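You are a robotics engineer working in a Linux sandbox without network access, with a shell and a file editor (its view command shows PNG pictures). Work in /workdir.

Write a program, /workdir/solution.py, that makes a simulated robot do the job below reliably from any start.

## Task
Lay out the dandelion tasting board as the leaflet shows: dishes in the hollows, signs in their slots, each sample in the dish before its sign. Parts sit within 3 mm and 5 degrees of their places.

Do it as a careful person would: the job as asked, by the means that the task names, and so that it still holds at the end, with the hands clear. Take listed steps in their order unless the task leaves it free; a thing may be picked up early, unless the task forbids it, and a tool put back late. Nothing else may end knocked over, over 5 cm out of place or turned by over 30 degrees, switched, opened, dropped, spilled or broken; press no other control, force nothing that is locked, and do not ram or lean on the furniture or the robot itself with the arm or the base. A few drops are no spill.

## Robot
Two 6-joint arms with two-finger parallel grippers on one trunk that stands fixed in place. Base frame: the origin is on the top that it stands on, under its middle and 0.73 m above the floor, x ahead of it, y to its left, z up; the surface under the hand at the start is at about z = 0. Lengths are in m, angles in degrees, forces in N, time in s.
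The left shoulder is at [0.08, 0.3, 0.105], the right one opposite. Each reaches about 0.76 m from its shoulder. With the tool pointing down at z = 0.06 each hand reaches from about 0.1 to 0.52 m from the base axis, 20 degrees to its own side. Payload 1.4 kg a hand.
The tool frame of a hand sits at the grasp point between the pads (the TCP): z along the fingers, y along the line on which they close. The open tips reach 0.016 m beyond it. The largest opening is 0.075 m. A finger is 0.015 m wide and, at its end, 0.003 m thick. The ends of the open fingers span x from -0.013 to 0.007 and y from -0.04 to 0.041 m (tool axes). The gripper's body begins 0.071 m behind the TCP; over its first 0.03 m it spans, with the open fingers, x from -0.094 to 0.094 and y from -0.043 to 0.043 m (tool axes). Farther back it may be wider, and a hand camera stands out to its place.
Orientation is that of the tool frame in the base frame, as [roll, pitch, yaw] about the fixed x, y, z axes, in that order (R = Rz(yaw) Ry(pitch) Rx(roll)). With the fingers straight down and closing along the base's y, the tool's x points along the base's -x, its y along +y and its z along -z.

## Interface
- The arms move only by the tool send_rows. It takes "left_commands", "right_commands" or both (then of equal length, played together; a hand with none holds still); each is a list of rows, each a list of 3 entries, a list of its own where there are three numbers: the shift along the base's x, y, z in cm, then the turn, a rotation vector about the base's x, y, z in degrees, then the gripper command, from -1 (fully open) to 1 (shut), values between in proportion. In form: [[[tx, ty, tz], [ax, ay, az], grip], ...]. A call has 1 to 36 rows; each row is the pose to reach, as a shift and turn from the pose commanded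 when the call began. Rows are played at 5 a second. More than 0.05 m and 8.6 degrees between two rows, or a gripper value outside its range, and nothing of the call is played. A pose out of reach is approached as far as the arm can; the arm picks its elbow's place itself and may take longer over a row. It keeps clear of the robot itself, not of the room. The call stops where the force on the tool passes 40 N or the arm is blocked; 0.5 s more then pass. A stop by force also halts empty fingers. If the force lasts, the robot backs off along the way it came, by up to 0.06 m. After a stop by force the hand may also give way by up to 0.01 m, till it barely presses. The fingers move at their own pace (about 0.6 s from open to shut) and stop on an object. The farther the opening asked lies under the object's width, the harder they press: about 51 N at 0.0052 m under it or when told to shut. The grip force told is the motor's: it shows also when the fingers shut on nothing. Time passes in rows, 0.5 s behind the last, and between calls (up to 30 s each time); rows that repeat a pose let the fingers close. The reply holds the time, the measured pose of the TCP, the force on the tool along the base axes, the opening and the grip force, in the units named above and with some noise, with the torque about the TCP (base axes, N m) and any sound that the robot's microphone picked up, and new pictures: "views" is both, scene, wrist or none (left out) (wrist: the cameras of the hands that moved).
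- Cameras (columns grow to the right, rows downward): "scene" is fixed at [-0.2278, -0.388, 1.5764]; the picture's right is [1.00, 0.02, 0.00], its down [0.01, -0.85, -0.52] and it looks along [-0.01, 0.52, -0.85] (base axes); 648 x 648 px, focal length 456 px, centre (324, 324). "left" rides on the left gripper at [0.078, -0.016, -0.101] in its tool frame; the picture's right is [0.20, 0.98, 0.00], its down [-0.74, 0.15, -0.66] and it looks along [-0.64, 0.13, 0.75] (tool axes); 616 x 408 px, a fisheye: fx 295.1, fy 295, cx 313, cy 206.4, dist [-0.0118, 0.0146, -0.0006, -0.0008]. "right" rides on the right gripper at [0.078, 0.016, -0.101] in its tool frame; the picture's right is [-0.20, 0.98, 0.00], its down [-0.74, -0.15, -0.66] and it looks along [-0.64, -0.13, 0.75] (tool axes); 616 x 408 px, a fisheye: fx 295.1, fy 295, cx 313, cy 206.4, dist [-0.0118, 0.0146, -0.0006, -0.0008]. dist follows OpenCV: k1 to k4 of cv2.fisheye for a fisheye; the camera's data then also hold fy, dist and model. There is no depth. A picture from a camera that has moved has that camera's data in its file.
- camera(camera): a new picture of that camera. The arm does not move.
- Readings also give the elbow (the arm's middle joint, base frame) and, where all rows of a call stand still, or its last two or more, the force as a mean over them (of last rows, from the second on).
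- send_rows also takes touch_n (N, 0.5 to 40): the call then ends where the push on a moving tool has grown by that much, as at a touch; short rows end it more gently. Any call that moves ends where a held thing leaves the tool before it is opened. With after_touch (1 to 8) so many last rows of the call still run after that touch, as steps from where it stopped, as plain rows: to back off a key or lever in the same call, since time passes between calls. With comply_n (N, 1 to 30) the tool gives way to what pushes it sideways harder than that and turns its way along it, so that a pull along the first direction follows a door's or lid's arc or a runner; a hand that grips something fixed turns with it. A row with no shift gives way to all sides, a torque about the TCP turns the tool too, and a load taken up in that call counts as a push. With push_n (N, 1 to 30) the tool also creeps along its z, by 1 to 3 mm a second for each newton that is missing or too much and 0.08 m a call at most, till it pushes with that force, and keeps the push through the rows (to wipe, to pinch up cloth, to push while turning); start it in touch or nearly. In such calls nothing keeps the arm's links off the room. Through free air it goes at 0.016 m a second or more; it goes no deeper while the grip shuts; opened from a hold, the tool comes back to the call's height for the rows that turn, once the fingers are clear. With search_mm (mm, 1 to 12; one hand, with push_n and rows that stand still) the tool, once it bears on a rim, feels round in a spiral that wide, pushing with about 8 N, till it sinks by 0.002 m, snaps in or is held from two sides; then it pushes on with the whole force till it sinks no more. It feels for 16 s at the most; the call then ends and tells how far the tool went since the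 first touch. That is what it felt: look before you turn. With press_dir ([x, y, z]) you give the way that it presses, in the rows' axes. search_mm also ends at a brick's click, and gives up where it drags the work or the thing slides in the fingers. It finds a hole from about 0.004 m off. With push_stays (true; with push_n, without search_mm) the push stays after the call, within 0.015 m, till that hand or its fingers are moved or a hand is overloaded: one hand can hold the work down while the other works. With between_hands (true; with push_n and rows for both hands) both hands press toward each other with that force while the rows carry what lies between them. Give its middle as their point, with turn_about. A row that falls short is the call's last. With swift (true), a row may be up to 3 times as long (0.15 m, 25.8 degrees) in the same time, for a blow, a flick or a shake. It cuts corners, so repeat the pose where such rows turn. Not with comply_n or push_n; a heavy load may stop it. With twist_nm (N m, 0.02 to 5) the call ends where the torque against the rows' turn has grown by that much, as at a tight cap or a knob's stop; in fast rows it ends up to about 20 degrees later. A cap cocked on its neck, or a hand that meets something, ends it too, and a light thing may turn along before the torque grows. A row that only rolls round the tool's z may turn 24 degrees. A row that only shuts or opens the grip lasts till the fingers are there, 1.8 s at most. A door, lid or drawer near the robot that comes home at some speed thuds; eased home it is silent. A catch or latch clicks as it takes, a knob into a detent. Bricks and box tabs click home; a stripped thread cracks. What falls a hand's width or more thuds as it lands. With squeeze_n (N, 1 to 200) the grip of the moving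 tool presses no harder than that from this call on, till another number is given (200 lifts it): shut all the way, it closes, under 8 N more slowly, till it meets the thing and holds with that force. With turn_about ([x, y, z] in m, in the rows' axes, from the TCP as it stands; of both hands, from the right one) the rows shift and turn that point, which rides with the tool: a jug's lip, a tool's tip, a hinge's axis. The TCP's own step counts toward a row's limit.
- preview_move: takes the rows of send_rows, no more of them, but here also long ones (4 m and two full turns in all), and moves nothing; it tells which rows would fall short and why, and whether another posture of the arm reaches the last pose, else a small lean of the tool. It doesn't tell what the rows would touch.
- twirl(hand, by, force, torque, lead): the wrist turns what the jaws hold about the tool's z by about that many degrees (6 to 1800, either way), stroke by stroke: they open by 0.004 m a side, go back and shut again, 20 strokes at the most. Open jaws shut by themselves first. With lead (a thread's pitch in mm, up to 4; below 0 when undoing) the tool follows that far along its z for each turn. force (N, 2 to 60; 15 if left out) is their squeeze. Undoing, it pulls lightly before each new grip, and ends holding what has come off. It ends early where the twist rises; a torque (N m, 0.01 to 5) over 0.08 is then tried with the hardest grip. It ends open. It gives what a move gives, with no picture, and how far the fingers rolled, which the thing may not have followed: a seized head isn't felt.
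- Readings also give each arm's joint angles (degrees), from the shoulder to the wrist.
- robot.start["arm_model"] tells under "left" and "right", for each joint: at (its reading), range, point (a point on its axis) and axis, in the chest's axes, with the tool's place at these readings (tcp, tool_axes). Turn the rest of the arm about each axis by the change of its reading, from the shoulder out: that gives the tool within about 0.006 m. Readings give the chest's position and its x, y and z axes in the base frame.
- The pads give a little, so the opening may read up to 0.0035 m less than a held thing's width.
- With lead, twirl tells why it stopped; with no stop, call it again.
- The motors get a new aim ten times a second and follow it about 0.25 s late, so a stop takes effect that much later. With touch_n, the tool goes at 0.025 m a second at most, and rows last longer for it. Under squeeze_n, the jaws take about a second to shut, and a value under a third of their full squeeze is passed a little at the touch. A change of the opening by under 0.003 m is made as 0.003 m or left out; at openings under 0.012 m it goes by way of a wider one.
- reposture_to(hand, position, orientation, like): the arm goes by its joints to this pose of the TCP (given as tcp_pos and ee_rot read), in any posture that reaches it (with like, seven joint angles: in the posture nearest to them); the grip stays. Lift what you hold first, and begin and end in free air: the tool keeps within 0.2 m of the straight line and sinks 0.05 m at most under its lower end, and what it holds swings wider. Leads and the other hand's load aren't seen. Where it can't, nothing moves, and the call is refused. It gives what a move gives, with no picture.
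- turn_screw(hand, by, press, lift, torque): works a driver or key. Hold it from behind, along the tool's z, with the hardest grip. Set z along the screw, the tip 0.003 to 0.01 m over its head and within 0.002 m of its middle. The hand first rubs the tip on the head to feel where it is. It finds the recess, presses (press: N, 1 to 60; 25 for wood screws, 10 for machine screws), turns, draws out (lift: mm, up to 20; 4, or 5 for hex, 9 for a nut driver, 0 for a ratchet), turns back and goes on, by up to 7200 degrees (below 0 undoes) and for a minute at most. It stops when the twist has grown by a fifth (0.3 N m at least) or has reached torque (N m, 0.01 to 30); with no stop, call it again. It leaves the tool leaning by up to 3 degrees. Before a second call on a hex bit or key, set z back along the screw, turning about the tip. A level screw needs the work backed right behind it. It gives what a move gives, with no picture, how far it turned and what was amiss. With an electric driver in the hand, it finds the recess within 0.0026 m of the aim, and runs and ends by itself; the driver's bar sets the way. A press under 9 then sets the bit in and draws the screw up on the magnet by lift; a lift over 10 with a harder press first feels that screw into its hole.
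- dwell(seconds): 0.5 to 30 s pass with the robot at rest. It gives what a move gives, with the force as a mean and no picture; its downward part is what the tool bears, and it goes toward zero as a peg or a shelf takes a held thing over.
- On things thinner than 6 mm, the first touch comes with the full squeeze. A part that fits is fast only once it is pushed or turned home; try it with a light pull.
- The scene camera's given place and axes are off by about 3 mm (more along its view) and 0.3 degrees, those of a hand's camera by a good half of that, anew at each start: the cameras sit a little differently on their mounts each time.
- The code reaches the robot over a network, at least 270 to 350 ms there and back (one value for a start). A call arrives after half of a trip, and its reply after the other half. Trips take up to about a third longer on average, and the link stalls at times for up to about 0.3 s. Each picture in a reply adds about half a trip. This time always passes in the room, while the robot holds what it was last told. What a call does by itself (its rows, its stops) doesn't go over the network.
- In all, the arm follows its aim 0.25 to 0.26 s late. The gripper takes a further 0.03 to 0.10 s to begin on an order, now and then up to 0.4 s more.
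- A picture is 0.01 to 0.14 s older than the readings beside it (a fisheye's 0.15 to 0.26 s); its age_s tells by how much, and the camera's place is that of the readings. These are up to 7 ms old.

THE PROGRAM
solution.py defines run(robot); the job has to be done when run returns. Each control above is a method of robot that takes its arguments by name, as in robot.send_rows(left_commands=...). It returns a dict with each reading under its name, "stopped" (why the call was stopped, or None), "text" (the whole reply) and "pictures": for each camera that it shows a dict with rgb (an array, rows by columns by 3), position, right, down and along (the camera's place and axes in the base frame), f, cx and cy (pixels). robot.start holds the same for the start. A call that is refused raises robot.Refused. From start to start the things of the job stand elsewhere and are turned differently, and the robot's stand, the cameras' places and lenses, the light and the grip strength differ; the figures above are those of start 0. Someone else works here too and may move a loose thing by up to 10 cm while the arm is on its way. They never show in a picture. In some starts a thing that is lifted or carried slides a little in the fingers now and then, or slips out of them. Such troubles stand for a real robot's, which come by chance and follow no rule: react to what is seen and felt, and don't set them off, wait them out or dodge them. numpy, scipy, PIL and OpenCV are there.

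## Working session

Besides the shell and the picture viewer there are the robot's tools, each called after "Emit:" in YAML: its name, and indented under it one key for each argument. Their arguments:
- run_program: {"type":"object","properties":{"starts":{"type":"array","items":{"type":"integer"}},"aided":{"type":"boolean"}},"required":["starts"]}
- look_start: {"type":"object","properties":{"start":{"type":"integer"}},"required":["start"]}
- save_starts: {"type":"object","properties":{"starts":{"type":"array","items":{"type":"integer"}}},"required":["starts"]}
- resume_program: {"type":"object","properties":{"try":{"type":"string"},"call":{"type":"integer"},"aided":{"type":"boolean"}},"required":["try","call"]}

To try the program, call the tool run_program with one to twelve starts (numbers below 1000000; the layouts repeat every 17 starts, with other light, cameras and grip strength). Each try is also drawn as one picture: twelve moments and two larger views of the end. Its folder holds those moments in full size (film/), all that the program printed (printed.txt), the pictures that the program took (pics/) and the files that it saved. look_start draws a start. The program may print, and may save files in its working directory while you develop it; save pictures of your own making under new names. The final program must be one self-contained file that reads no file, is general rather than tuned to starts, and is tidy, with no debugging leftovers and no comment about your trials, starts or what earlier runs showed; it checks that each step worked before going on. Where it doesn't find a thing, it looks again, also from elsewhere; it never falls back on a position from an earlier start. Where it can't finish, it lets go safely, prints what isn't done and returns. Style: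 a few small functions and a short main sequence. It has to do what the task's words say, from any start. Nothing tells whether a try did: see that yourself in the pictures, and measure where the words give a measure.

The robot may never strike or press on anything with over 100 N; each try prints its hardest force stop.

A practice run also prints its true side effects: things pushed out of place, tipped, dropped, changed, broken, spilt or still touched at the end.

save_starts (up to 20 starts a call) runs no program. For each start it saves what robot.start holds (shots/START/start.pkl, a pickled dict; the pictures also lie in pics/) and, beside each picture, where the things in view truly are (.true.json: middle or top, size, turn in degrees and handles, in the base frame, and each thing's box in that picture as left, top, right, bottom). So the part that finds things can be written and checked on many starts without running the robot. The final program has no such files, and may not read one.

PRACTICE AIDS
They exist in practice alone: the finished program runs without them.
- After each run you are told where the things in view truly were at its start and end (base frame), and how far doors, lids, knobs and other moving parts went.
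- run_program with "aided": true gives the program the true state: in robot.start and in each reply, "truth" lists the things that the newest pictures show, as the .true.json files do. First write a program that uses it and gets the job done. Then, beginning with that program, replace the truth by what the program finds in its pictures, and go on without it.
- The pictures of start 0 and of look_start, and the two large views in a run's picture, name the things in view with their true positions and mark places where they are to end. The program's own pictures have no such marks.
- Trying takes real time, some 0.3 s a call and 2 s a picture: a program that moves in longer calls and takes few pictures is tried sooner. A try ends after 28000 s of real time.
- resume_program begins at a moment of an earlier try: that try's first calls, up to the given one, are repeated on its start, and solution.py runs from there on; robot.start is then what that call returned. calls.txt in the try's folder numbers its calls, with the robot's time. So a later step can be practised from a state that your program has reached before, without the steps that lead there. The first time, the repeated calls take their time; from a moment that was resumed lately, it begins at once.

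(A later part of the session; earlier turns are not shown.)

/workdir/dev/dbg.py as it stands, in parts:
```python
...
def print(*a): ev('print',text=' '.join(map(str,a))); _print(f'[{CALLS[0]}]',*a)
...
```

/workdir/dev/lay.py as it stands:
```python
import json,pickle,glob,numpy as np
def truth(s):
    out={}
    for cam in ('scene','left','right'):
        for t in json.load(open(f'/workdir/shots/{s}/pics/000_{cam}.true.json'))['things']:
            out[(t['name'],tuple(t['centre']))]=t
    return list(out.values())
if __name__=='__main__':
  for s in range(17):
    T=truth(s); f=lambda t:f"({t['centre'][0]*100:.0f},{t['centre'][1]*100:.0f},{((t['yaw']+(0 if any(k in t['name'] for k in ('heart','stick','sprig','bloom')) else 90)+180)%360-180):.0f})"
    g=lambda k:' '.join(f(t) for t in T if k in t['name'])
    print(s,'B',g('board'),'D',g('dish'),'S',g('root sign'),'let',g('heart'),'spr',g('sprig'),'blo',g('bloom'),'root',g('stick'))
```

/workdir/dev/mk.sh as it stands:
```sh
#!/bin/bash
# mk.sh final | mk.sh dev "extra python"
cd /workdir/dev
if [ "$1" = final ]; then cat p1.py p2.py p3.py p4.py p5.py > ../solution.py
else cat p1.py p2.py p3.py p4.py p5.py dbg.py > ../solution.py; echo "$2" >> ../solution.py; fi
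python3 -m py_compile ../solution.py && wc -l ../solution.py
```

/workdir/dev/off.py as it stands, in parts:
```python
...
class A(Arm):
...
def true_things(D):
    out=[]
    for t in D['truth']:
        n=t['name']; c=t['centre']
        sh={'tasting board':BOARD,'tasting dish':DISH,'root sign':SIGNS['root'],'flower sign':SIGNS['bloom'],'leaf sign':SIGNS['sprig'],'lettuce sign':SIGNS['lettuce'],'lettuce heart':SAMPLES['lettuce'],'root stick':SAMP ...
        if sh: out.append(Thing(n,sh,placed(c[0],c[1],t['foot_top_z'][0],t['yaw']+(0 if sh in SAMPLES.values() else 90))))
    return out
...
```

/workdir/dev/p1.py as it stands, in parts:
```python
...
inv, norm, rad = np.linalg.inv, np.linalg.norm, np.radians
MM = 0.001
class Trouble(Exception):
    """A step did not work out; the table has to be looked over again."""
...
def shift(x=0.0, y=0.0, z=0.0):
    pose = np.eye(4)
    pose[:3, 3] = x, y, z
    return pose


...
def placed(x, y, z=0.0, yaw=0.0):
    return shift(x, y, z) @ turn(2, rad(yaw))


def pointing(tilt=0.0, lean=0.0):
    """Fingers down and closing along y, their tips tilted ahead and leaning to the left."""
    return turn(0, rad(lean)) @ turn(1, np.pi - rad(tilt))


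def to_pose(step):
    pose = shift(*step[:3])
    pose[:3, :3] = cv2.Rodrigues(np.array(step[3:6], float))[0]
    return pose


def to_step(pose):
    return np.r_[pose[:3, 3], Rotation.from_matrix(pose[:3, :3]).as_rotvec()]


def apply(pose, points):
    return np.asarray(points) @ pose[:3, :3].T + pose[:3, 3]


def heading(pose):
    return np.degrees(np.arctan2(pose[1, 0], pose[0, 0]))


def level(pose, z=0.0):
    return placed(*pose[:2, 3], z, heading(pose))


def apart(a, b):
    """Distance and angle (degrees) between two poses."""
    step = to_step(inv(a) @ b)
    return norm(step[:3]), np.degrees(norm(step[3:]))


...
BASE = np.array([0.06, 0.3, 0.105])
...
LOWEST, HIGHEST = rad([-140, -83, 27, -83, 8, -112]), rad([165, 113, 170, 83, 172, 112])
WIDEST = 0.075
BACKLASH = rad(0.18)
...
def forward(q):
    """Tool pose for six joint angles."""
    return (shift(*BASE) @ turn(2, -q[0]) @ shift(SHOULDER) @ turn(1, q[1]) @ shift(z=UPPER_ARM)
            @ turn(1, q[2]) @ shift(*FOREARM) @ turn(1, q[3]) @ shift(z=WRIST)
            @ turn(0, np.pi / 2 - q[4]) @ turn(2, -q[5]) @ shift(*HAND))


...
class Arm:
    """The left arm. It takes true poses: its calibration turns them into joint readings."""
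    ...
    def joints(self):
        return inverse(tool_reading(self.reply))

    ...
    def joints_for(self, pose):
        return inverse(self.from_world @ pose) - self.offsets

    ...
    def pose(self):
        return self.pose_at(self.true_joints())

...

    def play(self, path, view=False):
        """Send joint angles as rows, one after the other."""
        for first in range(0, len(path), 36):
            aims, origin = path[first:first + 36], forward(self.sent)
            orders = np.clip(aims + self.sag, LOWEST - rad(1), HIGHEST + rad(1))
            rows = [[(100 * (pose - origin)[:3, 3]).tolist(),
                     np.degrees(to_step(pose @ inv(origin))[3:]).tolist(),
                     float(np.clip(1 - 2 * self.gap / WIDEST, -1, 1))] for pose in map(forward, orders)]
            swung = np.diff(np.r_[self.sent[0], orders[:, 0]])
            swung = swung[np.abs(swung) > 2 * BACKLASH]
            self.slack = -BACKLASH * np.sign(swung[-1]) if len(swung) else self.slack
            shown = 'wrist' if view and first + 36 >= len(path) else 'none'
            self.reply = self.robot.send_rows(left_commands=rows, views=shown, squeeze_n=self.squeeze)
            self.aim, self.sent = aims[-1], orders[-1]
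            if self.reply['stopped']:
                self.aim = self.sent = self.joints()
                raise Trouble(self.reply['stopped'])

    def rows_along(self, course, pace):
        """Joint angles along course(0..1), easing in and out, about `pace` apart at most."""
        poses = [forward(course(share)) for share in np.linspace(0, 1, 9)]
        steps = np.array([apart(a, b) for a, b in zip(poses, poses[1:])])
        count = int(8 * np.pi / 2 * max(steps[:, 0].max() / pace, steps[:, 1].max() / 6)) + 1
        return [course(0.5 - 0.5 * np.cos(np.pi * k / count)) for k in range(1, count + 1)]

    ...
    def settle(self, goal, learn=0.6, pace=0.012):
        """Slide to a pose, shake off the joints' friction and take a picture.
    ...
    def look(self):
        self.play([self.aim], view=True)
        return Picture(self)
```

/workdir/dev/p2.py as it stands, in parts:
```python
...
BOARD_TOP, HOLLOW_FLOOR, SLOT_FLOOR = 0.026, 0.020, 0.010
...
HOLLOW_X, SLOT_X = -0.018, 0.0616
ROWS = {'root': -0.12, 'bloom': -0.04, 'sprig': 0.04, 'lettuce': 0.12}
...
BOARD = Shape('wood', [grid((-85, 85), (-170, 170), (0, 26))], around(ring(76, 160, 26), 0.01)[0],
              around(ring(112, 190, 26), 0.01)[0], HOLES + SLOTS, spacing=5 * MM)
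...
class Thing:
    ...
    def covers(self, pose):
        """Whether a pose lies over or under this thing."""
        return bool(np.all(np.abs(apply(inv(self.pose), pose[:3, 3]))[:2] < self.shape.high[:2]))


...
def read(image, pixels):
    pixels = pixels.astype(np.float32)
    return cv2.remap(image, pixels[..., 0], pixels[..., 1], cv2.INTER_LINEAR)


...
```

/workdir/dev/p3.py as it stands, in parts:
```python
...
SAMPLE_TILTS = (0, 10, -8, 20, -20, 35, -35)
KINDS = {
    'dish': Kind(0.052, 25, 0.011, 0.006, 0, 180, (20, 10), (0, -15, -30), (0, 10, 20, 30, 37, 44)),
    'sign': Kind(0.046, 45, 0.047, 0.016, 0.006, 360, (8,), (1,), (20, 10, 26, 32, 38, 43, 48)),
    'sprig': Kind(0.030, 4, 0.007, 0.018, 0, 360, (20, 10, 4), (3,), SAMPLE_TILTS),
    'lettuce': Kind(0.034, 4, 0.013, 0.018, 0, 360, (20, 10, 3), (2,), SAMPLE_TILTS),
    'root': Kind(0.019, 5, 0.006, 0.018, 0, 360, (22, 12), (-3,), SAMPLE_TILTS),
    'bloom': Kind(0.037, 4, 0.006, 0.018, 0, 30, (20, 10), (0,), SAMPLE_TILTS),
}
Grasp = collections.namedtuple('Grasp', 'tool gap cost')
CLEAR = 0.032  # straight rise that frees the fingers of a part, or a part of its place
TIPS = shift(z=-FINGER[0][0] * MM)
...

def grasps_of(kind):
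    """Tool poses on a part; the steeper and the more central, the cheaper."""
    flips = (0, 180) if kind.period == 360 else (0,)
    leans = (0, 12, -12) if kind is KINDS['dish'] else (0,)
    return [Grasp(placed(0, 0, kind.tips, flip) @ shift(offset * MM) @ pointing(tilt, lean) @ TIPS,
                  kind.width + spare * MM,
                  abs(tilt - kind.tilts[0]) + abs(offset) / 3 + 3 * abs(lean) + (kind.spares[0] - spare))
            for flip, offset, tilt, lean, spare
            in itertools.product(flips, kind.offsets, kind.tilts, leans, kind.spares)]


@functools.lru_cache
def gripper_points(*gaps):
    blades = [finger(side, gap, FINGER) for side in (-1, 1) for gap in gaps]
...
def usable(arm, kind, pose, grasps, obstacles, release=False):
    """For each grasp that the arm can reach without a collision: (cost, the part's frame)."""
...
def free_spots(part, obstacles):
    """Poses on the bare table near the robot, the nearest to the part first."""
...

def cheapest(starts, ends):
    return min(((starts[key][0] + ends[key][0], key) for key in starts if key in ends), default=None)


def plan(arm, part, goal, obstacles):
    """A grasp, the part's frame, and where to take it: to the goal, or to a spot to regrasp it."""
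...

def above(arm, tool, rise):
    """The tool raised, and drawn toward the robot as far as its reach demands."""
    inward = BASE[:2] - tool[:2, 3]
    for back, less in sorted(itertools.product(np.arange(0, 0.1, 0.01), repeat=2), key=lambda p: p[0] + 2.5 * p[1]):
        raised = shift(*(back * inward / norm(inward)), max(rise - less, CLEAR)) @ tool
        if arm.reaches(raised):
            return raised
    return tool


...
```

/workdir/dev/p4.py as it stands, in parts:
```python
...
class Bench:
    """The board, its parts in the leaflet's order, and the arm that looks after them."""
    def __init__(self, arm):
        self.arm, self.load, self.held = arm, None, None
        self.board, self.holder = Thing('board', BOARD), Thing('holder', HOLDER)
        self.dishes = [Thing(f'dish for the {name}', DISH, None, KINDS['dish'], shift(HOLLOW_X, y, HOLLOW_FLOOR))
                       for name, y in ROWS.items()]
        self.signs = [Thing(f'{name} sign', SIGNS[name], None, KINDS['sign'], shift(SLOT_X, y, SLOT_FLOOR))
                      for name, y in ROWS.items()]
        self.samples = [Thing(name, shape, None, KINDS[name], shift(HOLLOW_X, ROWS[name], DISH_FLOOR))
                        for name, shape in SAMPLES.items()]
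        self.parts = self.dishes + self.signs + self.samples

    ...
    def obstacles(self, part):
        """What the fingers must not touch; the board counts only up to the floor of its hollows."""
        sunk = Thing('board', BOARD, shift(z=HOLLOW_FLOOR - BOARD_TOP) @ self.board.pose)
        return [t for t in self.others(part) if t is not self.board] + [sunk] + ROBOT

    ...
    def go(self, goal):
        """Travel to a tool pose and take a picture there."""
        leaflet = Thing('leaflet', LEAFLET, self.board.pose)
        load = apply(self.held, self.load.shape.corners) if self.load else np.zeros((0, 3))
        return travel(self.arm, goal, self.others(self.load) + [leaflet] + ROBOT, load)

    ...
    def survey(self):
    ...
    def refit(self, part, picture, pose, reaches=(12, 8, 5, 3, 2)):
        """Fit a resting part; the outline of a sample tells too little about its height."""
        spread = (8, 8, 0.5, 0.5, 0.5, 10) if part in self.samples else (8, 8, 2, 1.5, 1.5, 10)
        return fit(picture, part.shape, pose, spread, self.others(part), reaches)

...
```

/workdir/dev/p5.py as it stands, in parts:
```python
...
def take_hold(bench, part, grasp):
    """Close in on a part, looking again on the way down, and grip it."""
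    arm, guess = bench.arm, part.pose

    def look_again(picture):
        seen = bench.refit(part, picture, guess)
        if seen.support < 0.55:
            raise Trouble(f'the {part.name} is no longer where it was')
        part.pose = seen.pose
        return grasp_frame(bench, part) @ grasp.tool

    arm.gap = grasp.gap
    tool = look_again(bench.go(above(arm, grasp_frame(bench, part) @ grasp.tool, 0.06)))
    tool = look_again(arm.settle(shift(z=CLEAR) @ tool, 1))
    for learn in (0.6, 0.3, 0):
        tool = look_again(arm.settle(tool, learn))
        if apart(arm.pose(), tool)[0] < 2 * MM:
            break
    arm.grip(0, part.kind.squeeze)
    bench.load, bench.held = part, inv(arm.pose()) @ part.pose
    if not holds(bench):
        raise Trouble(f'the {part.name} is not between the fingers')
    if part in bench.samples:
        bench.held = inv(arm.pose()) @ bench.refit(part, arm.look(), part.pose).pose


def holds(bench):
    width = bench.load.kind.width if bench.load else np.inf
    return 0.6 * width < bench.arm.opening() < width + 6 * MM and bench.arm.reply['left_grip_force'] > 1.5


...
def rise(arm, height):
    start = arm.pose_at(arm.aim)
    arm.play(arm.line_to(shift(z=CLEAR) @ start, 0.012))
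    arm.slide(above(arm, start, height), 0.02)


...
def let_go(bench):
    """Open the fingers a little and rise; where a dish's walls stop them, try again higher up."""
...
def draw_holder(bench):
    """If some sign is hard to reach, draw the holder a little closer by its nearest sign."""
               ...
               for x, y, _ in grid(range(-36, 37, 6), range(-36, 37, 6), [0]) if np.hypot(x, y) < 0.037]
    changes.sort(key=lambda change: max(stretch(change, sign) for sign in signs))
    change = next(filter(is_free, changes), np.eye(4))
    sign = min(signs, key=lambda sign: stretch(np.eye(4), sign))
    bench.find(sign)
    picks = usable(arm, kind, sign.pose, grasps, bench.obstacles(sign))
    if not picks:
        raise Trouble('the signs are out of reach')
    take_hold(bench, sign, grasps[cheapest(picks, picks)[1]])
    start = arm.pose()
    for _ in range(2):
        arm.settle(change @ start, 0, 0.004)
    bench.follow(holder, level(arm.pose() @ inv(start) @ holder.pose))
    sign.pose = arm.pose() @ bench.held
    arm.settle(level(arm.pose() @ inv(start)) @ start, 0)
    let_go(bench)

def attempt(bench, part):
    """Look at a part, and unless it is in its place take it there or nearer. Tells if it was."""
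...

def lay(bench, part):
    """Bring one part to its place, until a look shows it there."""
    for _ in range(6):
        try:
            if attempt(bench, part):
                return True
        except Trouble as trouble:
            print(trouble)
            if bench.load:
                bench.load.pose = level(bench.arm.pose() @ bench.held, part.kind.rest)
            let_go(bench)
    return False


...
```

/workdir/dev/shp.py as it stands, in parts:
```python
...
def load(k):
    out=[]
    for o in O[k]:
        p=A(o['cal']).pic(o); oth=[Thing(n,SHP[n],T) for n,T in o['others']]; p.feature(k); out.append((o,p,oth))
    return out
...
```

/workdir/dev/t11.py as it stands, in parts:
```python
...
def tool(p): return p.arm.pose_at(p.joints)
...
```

```bash
cd /workdir/dev; cat > t24.py <<'E'
exec(open('/workdir/dev/off.py').read())
import lay as L
D0=pickle.load(open('ds0.pkl','rb')); D0={k:D0[k] for k in ('first','mount','errors')}
def bench_for(s):
    a=A(D0,False); a.allows=lambda *k:True; b=Bench(a); T=true_things(dict(truth=L.truth(s)))
    b.board.pose=[t for t in T if t.shape is BOARD][0].pose
    for p in b.parts:
        c=[t for t in T if t.shape is p.shape]
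        if c: p.pose=c[0].pose; T.remove(c[0])
    b.holder.pose=level(np.mean([s.pose for s in b.signs],0)); b.signs.sort(key=lambda sign: apply(inv(b.holder.pose), sign.pose[:3, 3])[0])
    return b
def desc(g): return f"{np.degrees(np.arctan2(g.tool[0,2],-g.tool[2,2])):.0f}"+(f"L{np.degrees(np.arcsin(g.tool[1,2])):.0f}" if abs(g.tool[1,2])>.01 else '')+f"c{g.cost:.0f}"
def do(b,p):
    o=[]
    for k in range(3):
        try: g,fr,goal=plan(b.arm,p,b.board.pose@p.place,b.obstacles(p))
        except Trouble as e: o.append(p.name[:3]+'FAIL'); p.pose=b.board.pose@p.place; break
        final=b.board.covers(goal)
        o.append(p.name[:1]+desc(g)+('' if final else f'>({goal[0,3]:.2f},{goal[1,3]:.2f},{heading(goal):.0f})')); p.pose=goal
        if final: break
    return o
if __name__=='__main__':
  for s in range(17):
    b=bench_for(s); t0=time.time(); b.dishes.sort(key=lambda d:norm(d.pose[:2,3]-BASE[:2]))
    for d,y in zip(b.dishes,ROWS.values()): d.place=shift(HOLLOW_X,y,HOLLOW_FLOOR)
    print(s,' '.join(x for p in b.dishes+b.signs+b.samples if p.pose is not None for x in do(b,p)),f'{time.time()-t0:.0f}s')
E
python3 t24.py
```

```text
0 d0c0 d0c0 d10c10 d20c25 l20c0 r20c0 b26c6 s20c0 s-8c9 l0c1 r0c1 b0c0 1s
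1 d0c0 d0c0 d0c0 d30c30>(0.38,0.55,38) d0c0 r20c0 l20c0 s20c0 b20c0 s-0c1>(0.25,0.35,95) s0c1 l0c1 r0c1 b0c0 4s
2 d0c0 d0c0 d0c0 d0c0 l32c12 r20c0 b43c23 s32c12 s0c1 l0c1 r0c1 b0c0 1s
3 d0c0 d0c0 d10c10 d20c25 r20c0 l20c0 b20c0 s20c0 s-8c9 l0c1 r0c1 b0c0 1s
4 d0c0 d0c0 d10c15 d30c35>(0.30,0.63,54) d0c0 r20c0 l20c0 s20c0 b20c0 s0c1 l0c1 r0c1 b0c0 3s
5 d0c0 d0c0 d0c5 d0L12c36 l20c0 r20c0 b20c0 s20c0 s8c9>(0.17,0.43,130) s0c1 l0c1 r0c1 b0c0 1s
6 d0c0 d0c0 d10c10 d20c20 r20c0 l20c0 s20c0 b20c0 s0c1 l0c1 r0c1 b0c0 1s
7 d0c0 d0c0 d0c5 d20c20 l20c0 r20c0 b26c6 s20c0 s0c1 l0c1 r-0c1>(0.22,0.18,44) r0c1 b0c0 1s
8 d0c0 d0c0 d0c0 d0c0 r26c6 l38c18 s38c18 b48c28 s-35c36>(0.17,0.17,-90) s0c1 l10c11 r-0c1>(0.20,0.08,43) r0c1 b0c0 2s
9 d0c0 d0c0 d10c10 d10c15 l48c28 r20c0 b48c28 s26c6 s-0c1>(0.23,0.41,112) s0c1 r0c1 b0c0 2s
10 d0c0 d0c0 d10c10 d30c35>(0.30,0.63,54) d0c0 r20c0 l20c0 s20c0 b20c0 s0c1 l0c1 r0c1 b0c0 3s
11 d0c0 d10c10 d20c20 d44c44>(0.32,0.62,50) d0c0 l20c0 r20c0 b20c0 s20c0 s-0c1>(0.23,0.45,121) s0c1 l0c1 r0c1 b0c0 3s
12 d0c0 d0c0 d0c0 d10c10 r43c23 letFAIL bloFAIL sprFAIL s0c1 l0c1 r-0c1>(0.20,0.16,-144) r0c1 b0c0 1s
13 d0c0 d0c0 d10c10 d30c30>(0.36,0.57,42) d0c0 l20c0 r20c0 b20c0 s20c0 s-0c1>(0.27,0.45,115) s0c1 l0c1 r0c1 b0c0 4s
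14 d0c0 d0c5 d0c0 d20c30 l20c0 r20c0 b20c0 s20c0 s-0c1>(0.23,0.45,-59) s0c1 r0c1 b0c0 2s
15 d0c0 d0c0 d20c20 d37c37>(0.32,0.62,50) d0c0 l20c0 r20c0 s20c0 b26c6 s0c1 l0c1 r0c1 b0c0 3s
16 d0c0 d0c0 d10c10 d10L12c56 r20c0 l20c0 b20c0 s20c0 s0c1 r0c1 b0c0 1s
```

```bash
cd /workdir/dev; python3 - <<'E'
s=open('p1.py').read()
old=s[s.index("    def play(self, path, view=False):"):s.index("    def rows_along(")]
new='''    def rows(self, path):
        """Joint angles as rows for the robot."""
        origin, grip = forward(self.sent), float(np.clip(1 - 2 * self.gap / WIDEST, -1, 1))
        return [[(100 * (pose - origin)[:3, 3]).tolist(), np.degrees(to_step(pose @ inv(origin))[3:]).tolist(), grip]
                for pose in map(forward, path)]

    def allows(self, pose, gap):
        """Whether the robot's check against its own body lets the hand, so far open, go a little beyond a pose."""
        if gap != self.gap:
            self.grip(gap)
        inward = (BASE - pose[:3, 3]) * (1, 1, 0)
        path = np.linspace(self.aim, self.joints_for(shift(*3 * MM * inward / norm(inward)) @ pose), 7)[1:]
        verdict = self.robot.preview_move(left_commands=self.rows(path)).get('left hand would fall short', '')
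        return str(len(path)) not in str(verdict).split('(')[0]

    def play(self, path, view=False):
        """Move through a list of joint angles."""
        for first in range(0, len(path), 36):
            aims = path[first:first + 36]
            orders = np.clip(aims + self.sag, LOWEST - rad(1), HIGHEST + rad(1))
            swung = np.diff(np.r_[self.sent[0], orders[:, 0]])
            swung = swung[np.abs(swung) > 2 * BACKLASH]
            self.slack = -BACKLASH * np.sign(swung[-1]) if len(swung) else self.slack
            shown = 'wrist' if view and first + 36 >= len(path) else 'none'
            self.reply = self.robot.send_rows(left_commands=self.rows(orders), views=shown, squeeze_n=self.squeeze)
            self.aim, self.sent = aims[-1], orders[-1]
            if self.reply['stopped']:
                self.aim = self.sent = self.joints()
                raise Trouble(self.reply['stopped'])

'''
s=s.replace(old,new); open('p1.py','w').write(s)

s=open('p3.py').read()
s=s.replace("(20, 10, 4), (3,), SAMPLE_TILTS","(20, 10, 4), (3, 15), SAMPLE_TILTS").replace("(20, 10, 3), (2,), SAMPLE_TILTS","(20, 10, 3), (2, 14, -14), SAMPLE_TILTS").replace("(22, 12), (-3,), SAMPLE_TILTS","(22, 12), (-3, 12, -16), SAMPLE_TILTS")
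s=s.replace("Grasp = collections.namedtuple('Grasp', 'tool gap cost')","Grasp = collections.namedtuple('Grasp', 'tool gap cost square')")
old=s[s.index("def grasps_of(kind):"):s.index("@functools.lru_cache")]
new='''def grasps_of(kind):
    """Tool poses on a part; the steeper and the more central, the cheaper. Square ones suit its place."""
    flips = (0, 180) if kind.period == 360 else (0,)
    leans = (0,) if kind is KINDS['sign'] else (0, 12, -12)
    return [Grasp(placed(0, 0, kind.tips, flip) @ shift(offset * MM) @ pointing(tilt, lean) @ TIPS,
                  kind.width + spare * MM,
                  abs(tilt - kind.tilts[0]) + abs(offset - kind.offsets[0]) / 3 + 3 * abs(lean) + kind.spares[0] - spare,
                  lean == 0 and abs(tilt - kind.tilts[0]) < 29)
            for flip, offset, tilt, lean, spare
            in itertools.product(flips, kind.offsets, kind.tilts, leans, kind.spares)]


'''
s=s.replace(old,new)
old=s[s.index("def cheapest(starts, ends):"):s.index("def above(")]
new='''def pairs(starts, ends):
    """(cost, key, frame at the end) of the grasps that suit both ends of a move, the cheapest first."""
    return sorted((starts[key][0] + ends[key][0], key, ends[key][1]) for key in starts if key in ends)


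def detours(arm, part, picks, puts, grasps, obstacles):
    """Moves to free spots from which another grasp takes the part to its place, the cheapest first."""
    options, spots = [], 0
    for spot in free_spots(part, obstacles) if picks and puts and part.kind is not KINDS['sign'] else ():
        ups = usable(arm, part.kind, spot, {key: grasps[key] for key in puts}, obstacles)
        downs = ups and usable(arm, part.kind, spot, {key: grasps[key] for key in picks}, obstacles, release=True)
        if downs:
            options += [(cost + pairs(ups, puts)[0][0], key, frame) for cost, key, frame in pairs(picks, downs)]
            spots += 1
        if spots == 25:
            break
    yield from sorted(options, key=lambda option: option[0])


def plan(arm, part, goal, obstacles):
    """A grasp, the part's frame, and where to take it: to the goal, or to a spot to regrasp it."""
    grasps = dict(enumerate(grasps_of(part.kind)))
    picks = usable(arm, part.kind, part.pose, grasps, obstacles)
    puts = usable(arm, part.kind, goal, {key: g for key, g in grasps.items() if g.square}, obstacles, release=True)
    for _, key, target in itertools.chain(pairs(picks, puts), detours(arm, part, picks, puts, grasps, obstacles)):
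        _, frame = picks.pop(key, (None, None))
        if frame is not None and arm.allows(frame @ grasps[key].tool, grasps[key].gap):
            return grasps[key], frame, target
    raise Trouble(f'no grasp takes the {part.name} to its place')


'''
s=s.replace(old,new); open('p3.py','w').write(s)

s=open('p5.py').read()
s=s.replace("take_hold(bench, sign, grasps[cheapest(picks, picks)[1]])","take_hold(bench, sign, grasps[pairs(picks, picks)[0][1]])")
s=s.replace("""        bench.held = inv(arm.pose()) @ bench.refit(part, arm.look(), part.pose).pose
""","""        bench.held = inv(arm.pose()) @ bench.refit(part, arm.look(), part.pose).pose
    else:  # the pads square a part that has flat sides
        across = bench.held[:3, 1] * np.sign(bench.held[1, 1])
        bench.held = to_pose([0, 0, 0, *np.cross(across, (0, 1, 0))]) @ bench.held
""")
open('p5.py','w').write(s)
E
python3 t24.py
```

```text
0 d0c0 d0c0 d10c10 d20c25 l20c0 r20c0 b26c6 s20c0 s-8c8 l0c0 r0c0 b0c0 2s
1 d0c0 d0c0 d0c0 d30c30>(0.38,0.55,38) d0c0 r20c0 l20c0 s20c0 b20c0 s-0c0>(0.25,0.35,95) s0c0 l0c0 r0c0 b0c0 6s
2 d0c0 d0c0 d0c0 d0c0 l32c12 r20c0 b43c23 s32c12 s0c0 l0c0 r0c0 b0c0 2s
3 d0c0 d0c0 d10c10 d20c25 r20c0 l20c0 b20c0 s20c0 s0c4 l0c0 r0c0 b0c0 2s
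4 d0c0 d0c0 d10c15 d30c35>(0.30,0.63,54) d0c0 r20c0 l20c0 s20c0 b20c0 s0c0 l0c0 r0c0 b0c0 3s
5 d0c0 d0c0 d0c5 d0L12c36>(0.32,0.62,50) d0c0 l20c0 r20c0 b20c0 s20c0 s8c8>(0.17,0.43,130) s0c0 l0c0 r0c0 b0c0 6s
6 d0c0 d0c0 d10c10 d20c20 r20c0 l20c0 s20c0 b20c0 s0c0 l0c4 r0c0 b0c0 2s
7 d0c0 d0c0 d0c5 d20c20 l20c0 r20c0 b26c6 s20c0 s0c0 l0c0 r-0c0>(0.22,0.18,64) r0c0 b0c0 4s
8 d0c0 d0c0 d0c0 d0c0 r26c6 l38c18 s38c18 b48c28 s-35c35>(0.17,0.17,-90) s0c0 l0c5 r-0c0>(0.20,0.08,43) r0c0 b0c0 6s
9 d0c0 d0c0 d10c10 d10c15 l48c28 r20c0 b48c28 s26c6 s-0c0>(0.23,0.41,112) s0c0 r0c0 b0c0 3s
10 d0c0 d0c0 d10c10 d30c35>(0.30,0.63,54) d0c0 r20c0 l20c0 s20c0 b20c0 s0c0 l0c0 r0c0 b0c0 3s
11 d0c0 d10c10 d20c20 d44c44>(0.32,0.62,50) d0c0 l20c0 r20c0 b20c0 s20c0 s-0c0>(0.23,0.45,121) s0c0 l0c0 r0c0 b0c0 5s
12 d0c0 d0c0 d0c0 d10c10 r43c23 letFAIL bloFAIL sprFAIL s0c0 l0c0 r-0c0>(0.20,0.16,-144) r0c0 b0c0 4s
13 d0c0 d0c0 d10c10 d30c30>(0.36,0.57,42) d0c0 l20c0 r20c0 b20c0 s20c0 s-0c0>(0.27,0.45,115) s0c0 l0c0 r0c0 b0c0 7s
14 d0c0 d0c5 d0c0 d20c30 l20c0 r20c0 b20c0 s20c0 s-8c12 r0c0 b0c0 1s
15 d0c0 d0c0 d20c20 d37c37>(0.32,0.62,50) d0c0 l20c0 r20c0 s20c0 b26c6 s0c0 l0c0 r0c0 b0c0 3s
16 d0c0 d0c0 d10c10 d30c30>(0.36,0.57,42) d0c0 r20c0 l20c0 b20c0 s20c0 s0c0 r0c0 b0c0 3s
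```

```bash
cd /workdir/dev; python3 - <<'E'
s=open('p5.py').read()
s=s.replace("""    bench.load, bench.held = part, inv(arm.pose()) @ part.pose
    if not holds(bench):""","""    bench.load, bench.held, bench.source = part, inv(arm.pose()) @ part.pose, arm.pose()
    if not holds(bench):""")
old=s[s.index("def lay(bench, part):"):]
new='''def recover(bench, trouble):
    """Put down what the hand still holds where it came from, and bring the hand up."""
    arm = bench.arm
    for _ in range(3):
        print('Trying again:', trouble)
        try:
            if holds(bench) and apart(arm.pose(), bench.source)[0] > 5 * MM:
                rise(arm, 0.065)
                bench.go(above(arm, bench.source, 0.06))
                for height in (CLEAR, 2 * MM):
                    arm.settle(shift(z=height) @ bench.source, 0.6 * (height == CLEAR))
            if bench.load:
                bench.load.pose = level(arm.pose() @ bench.held, bench.load.kind.rest)
            return let_go(bench)
        except Trouble as another:
            trouble = another


def lay(bench, part):
    """Bring one part to its place, until a look shows it there."""
    for _ in range(6):
        try:
            if attempt(bench, part):
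                return True
        except Trouble as trouble:
            recover(bench, trouble)
    return False


def run(robot):
    bench = Bench(Arm(robot))
    bench.survey()
    for part in bench.dishes + bench.signs + bench.samples:
        if part is bench.signs[0]:
            try:
                draw_holder(bench)
            except Trouble as trouble:
                recover(bench, trouble)
        if not lay(bench, part):
            print('not done:', part.name)
'''
s=s.replace(old,new); open('p5.py','w').write(s)
s=open('p4.py').read()
s=s.replace("self.arm, self.load, self.held = arm, None, None","self.arm = arm\n        self.load = self.held = self.source = None  # the part in the hand, its pose there, and where it was gripped")
open('p4.py','w').write(s)
E
./mk.sh dev ""
```

```text
1250 ../solution.py
```

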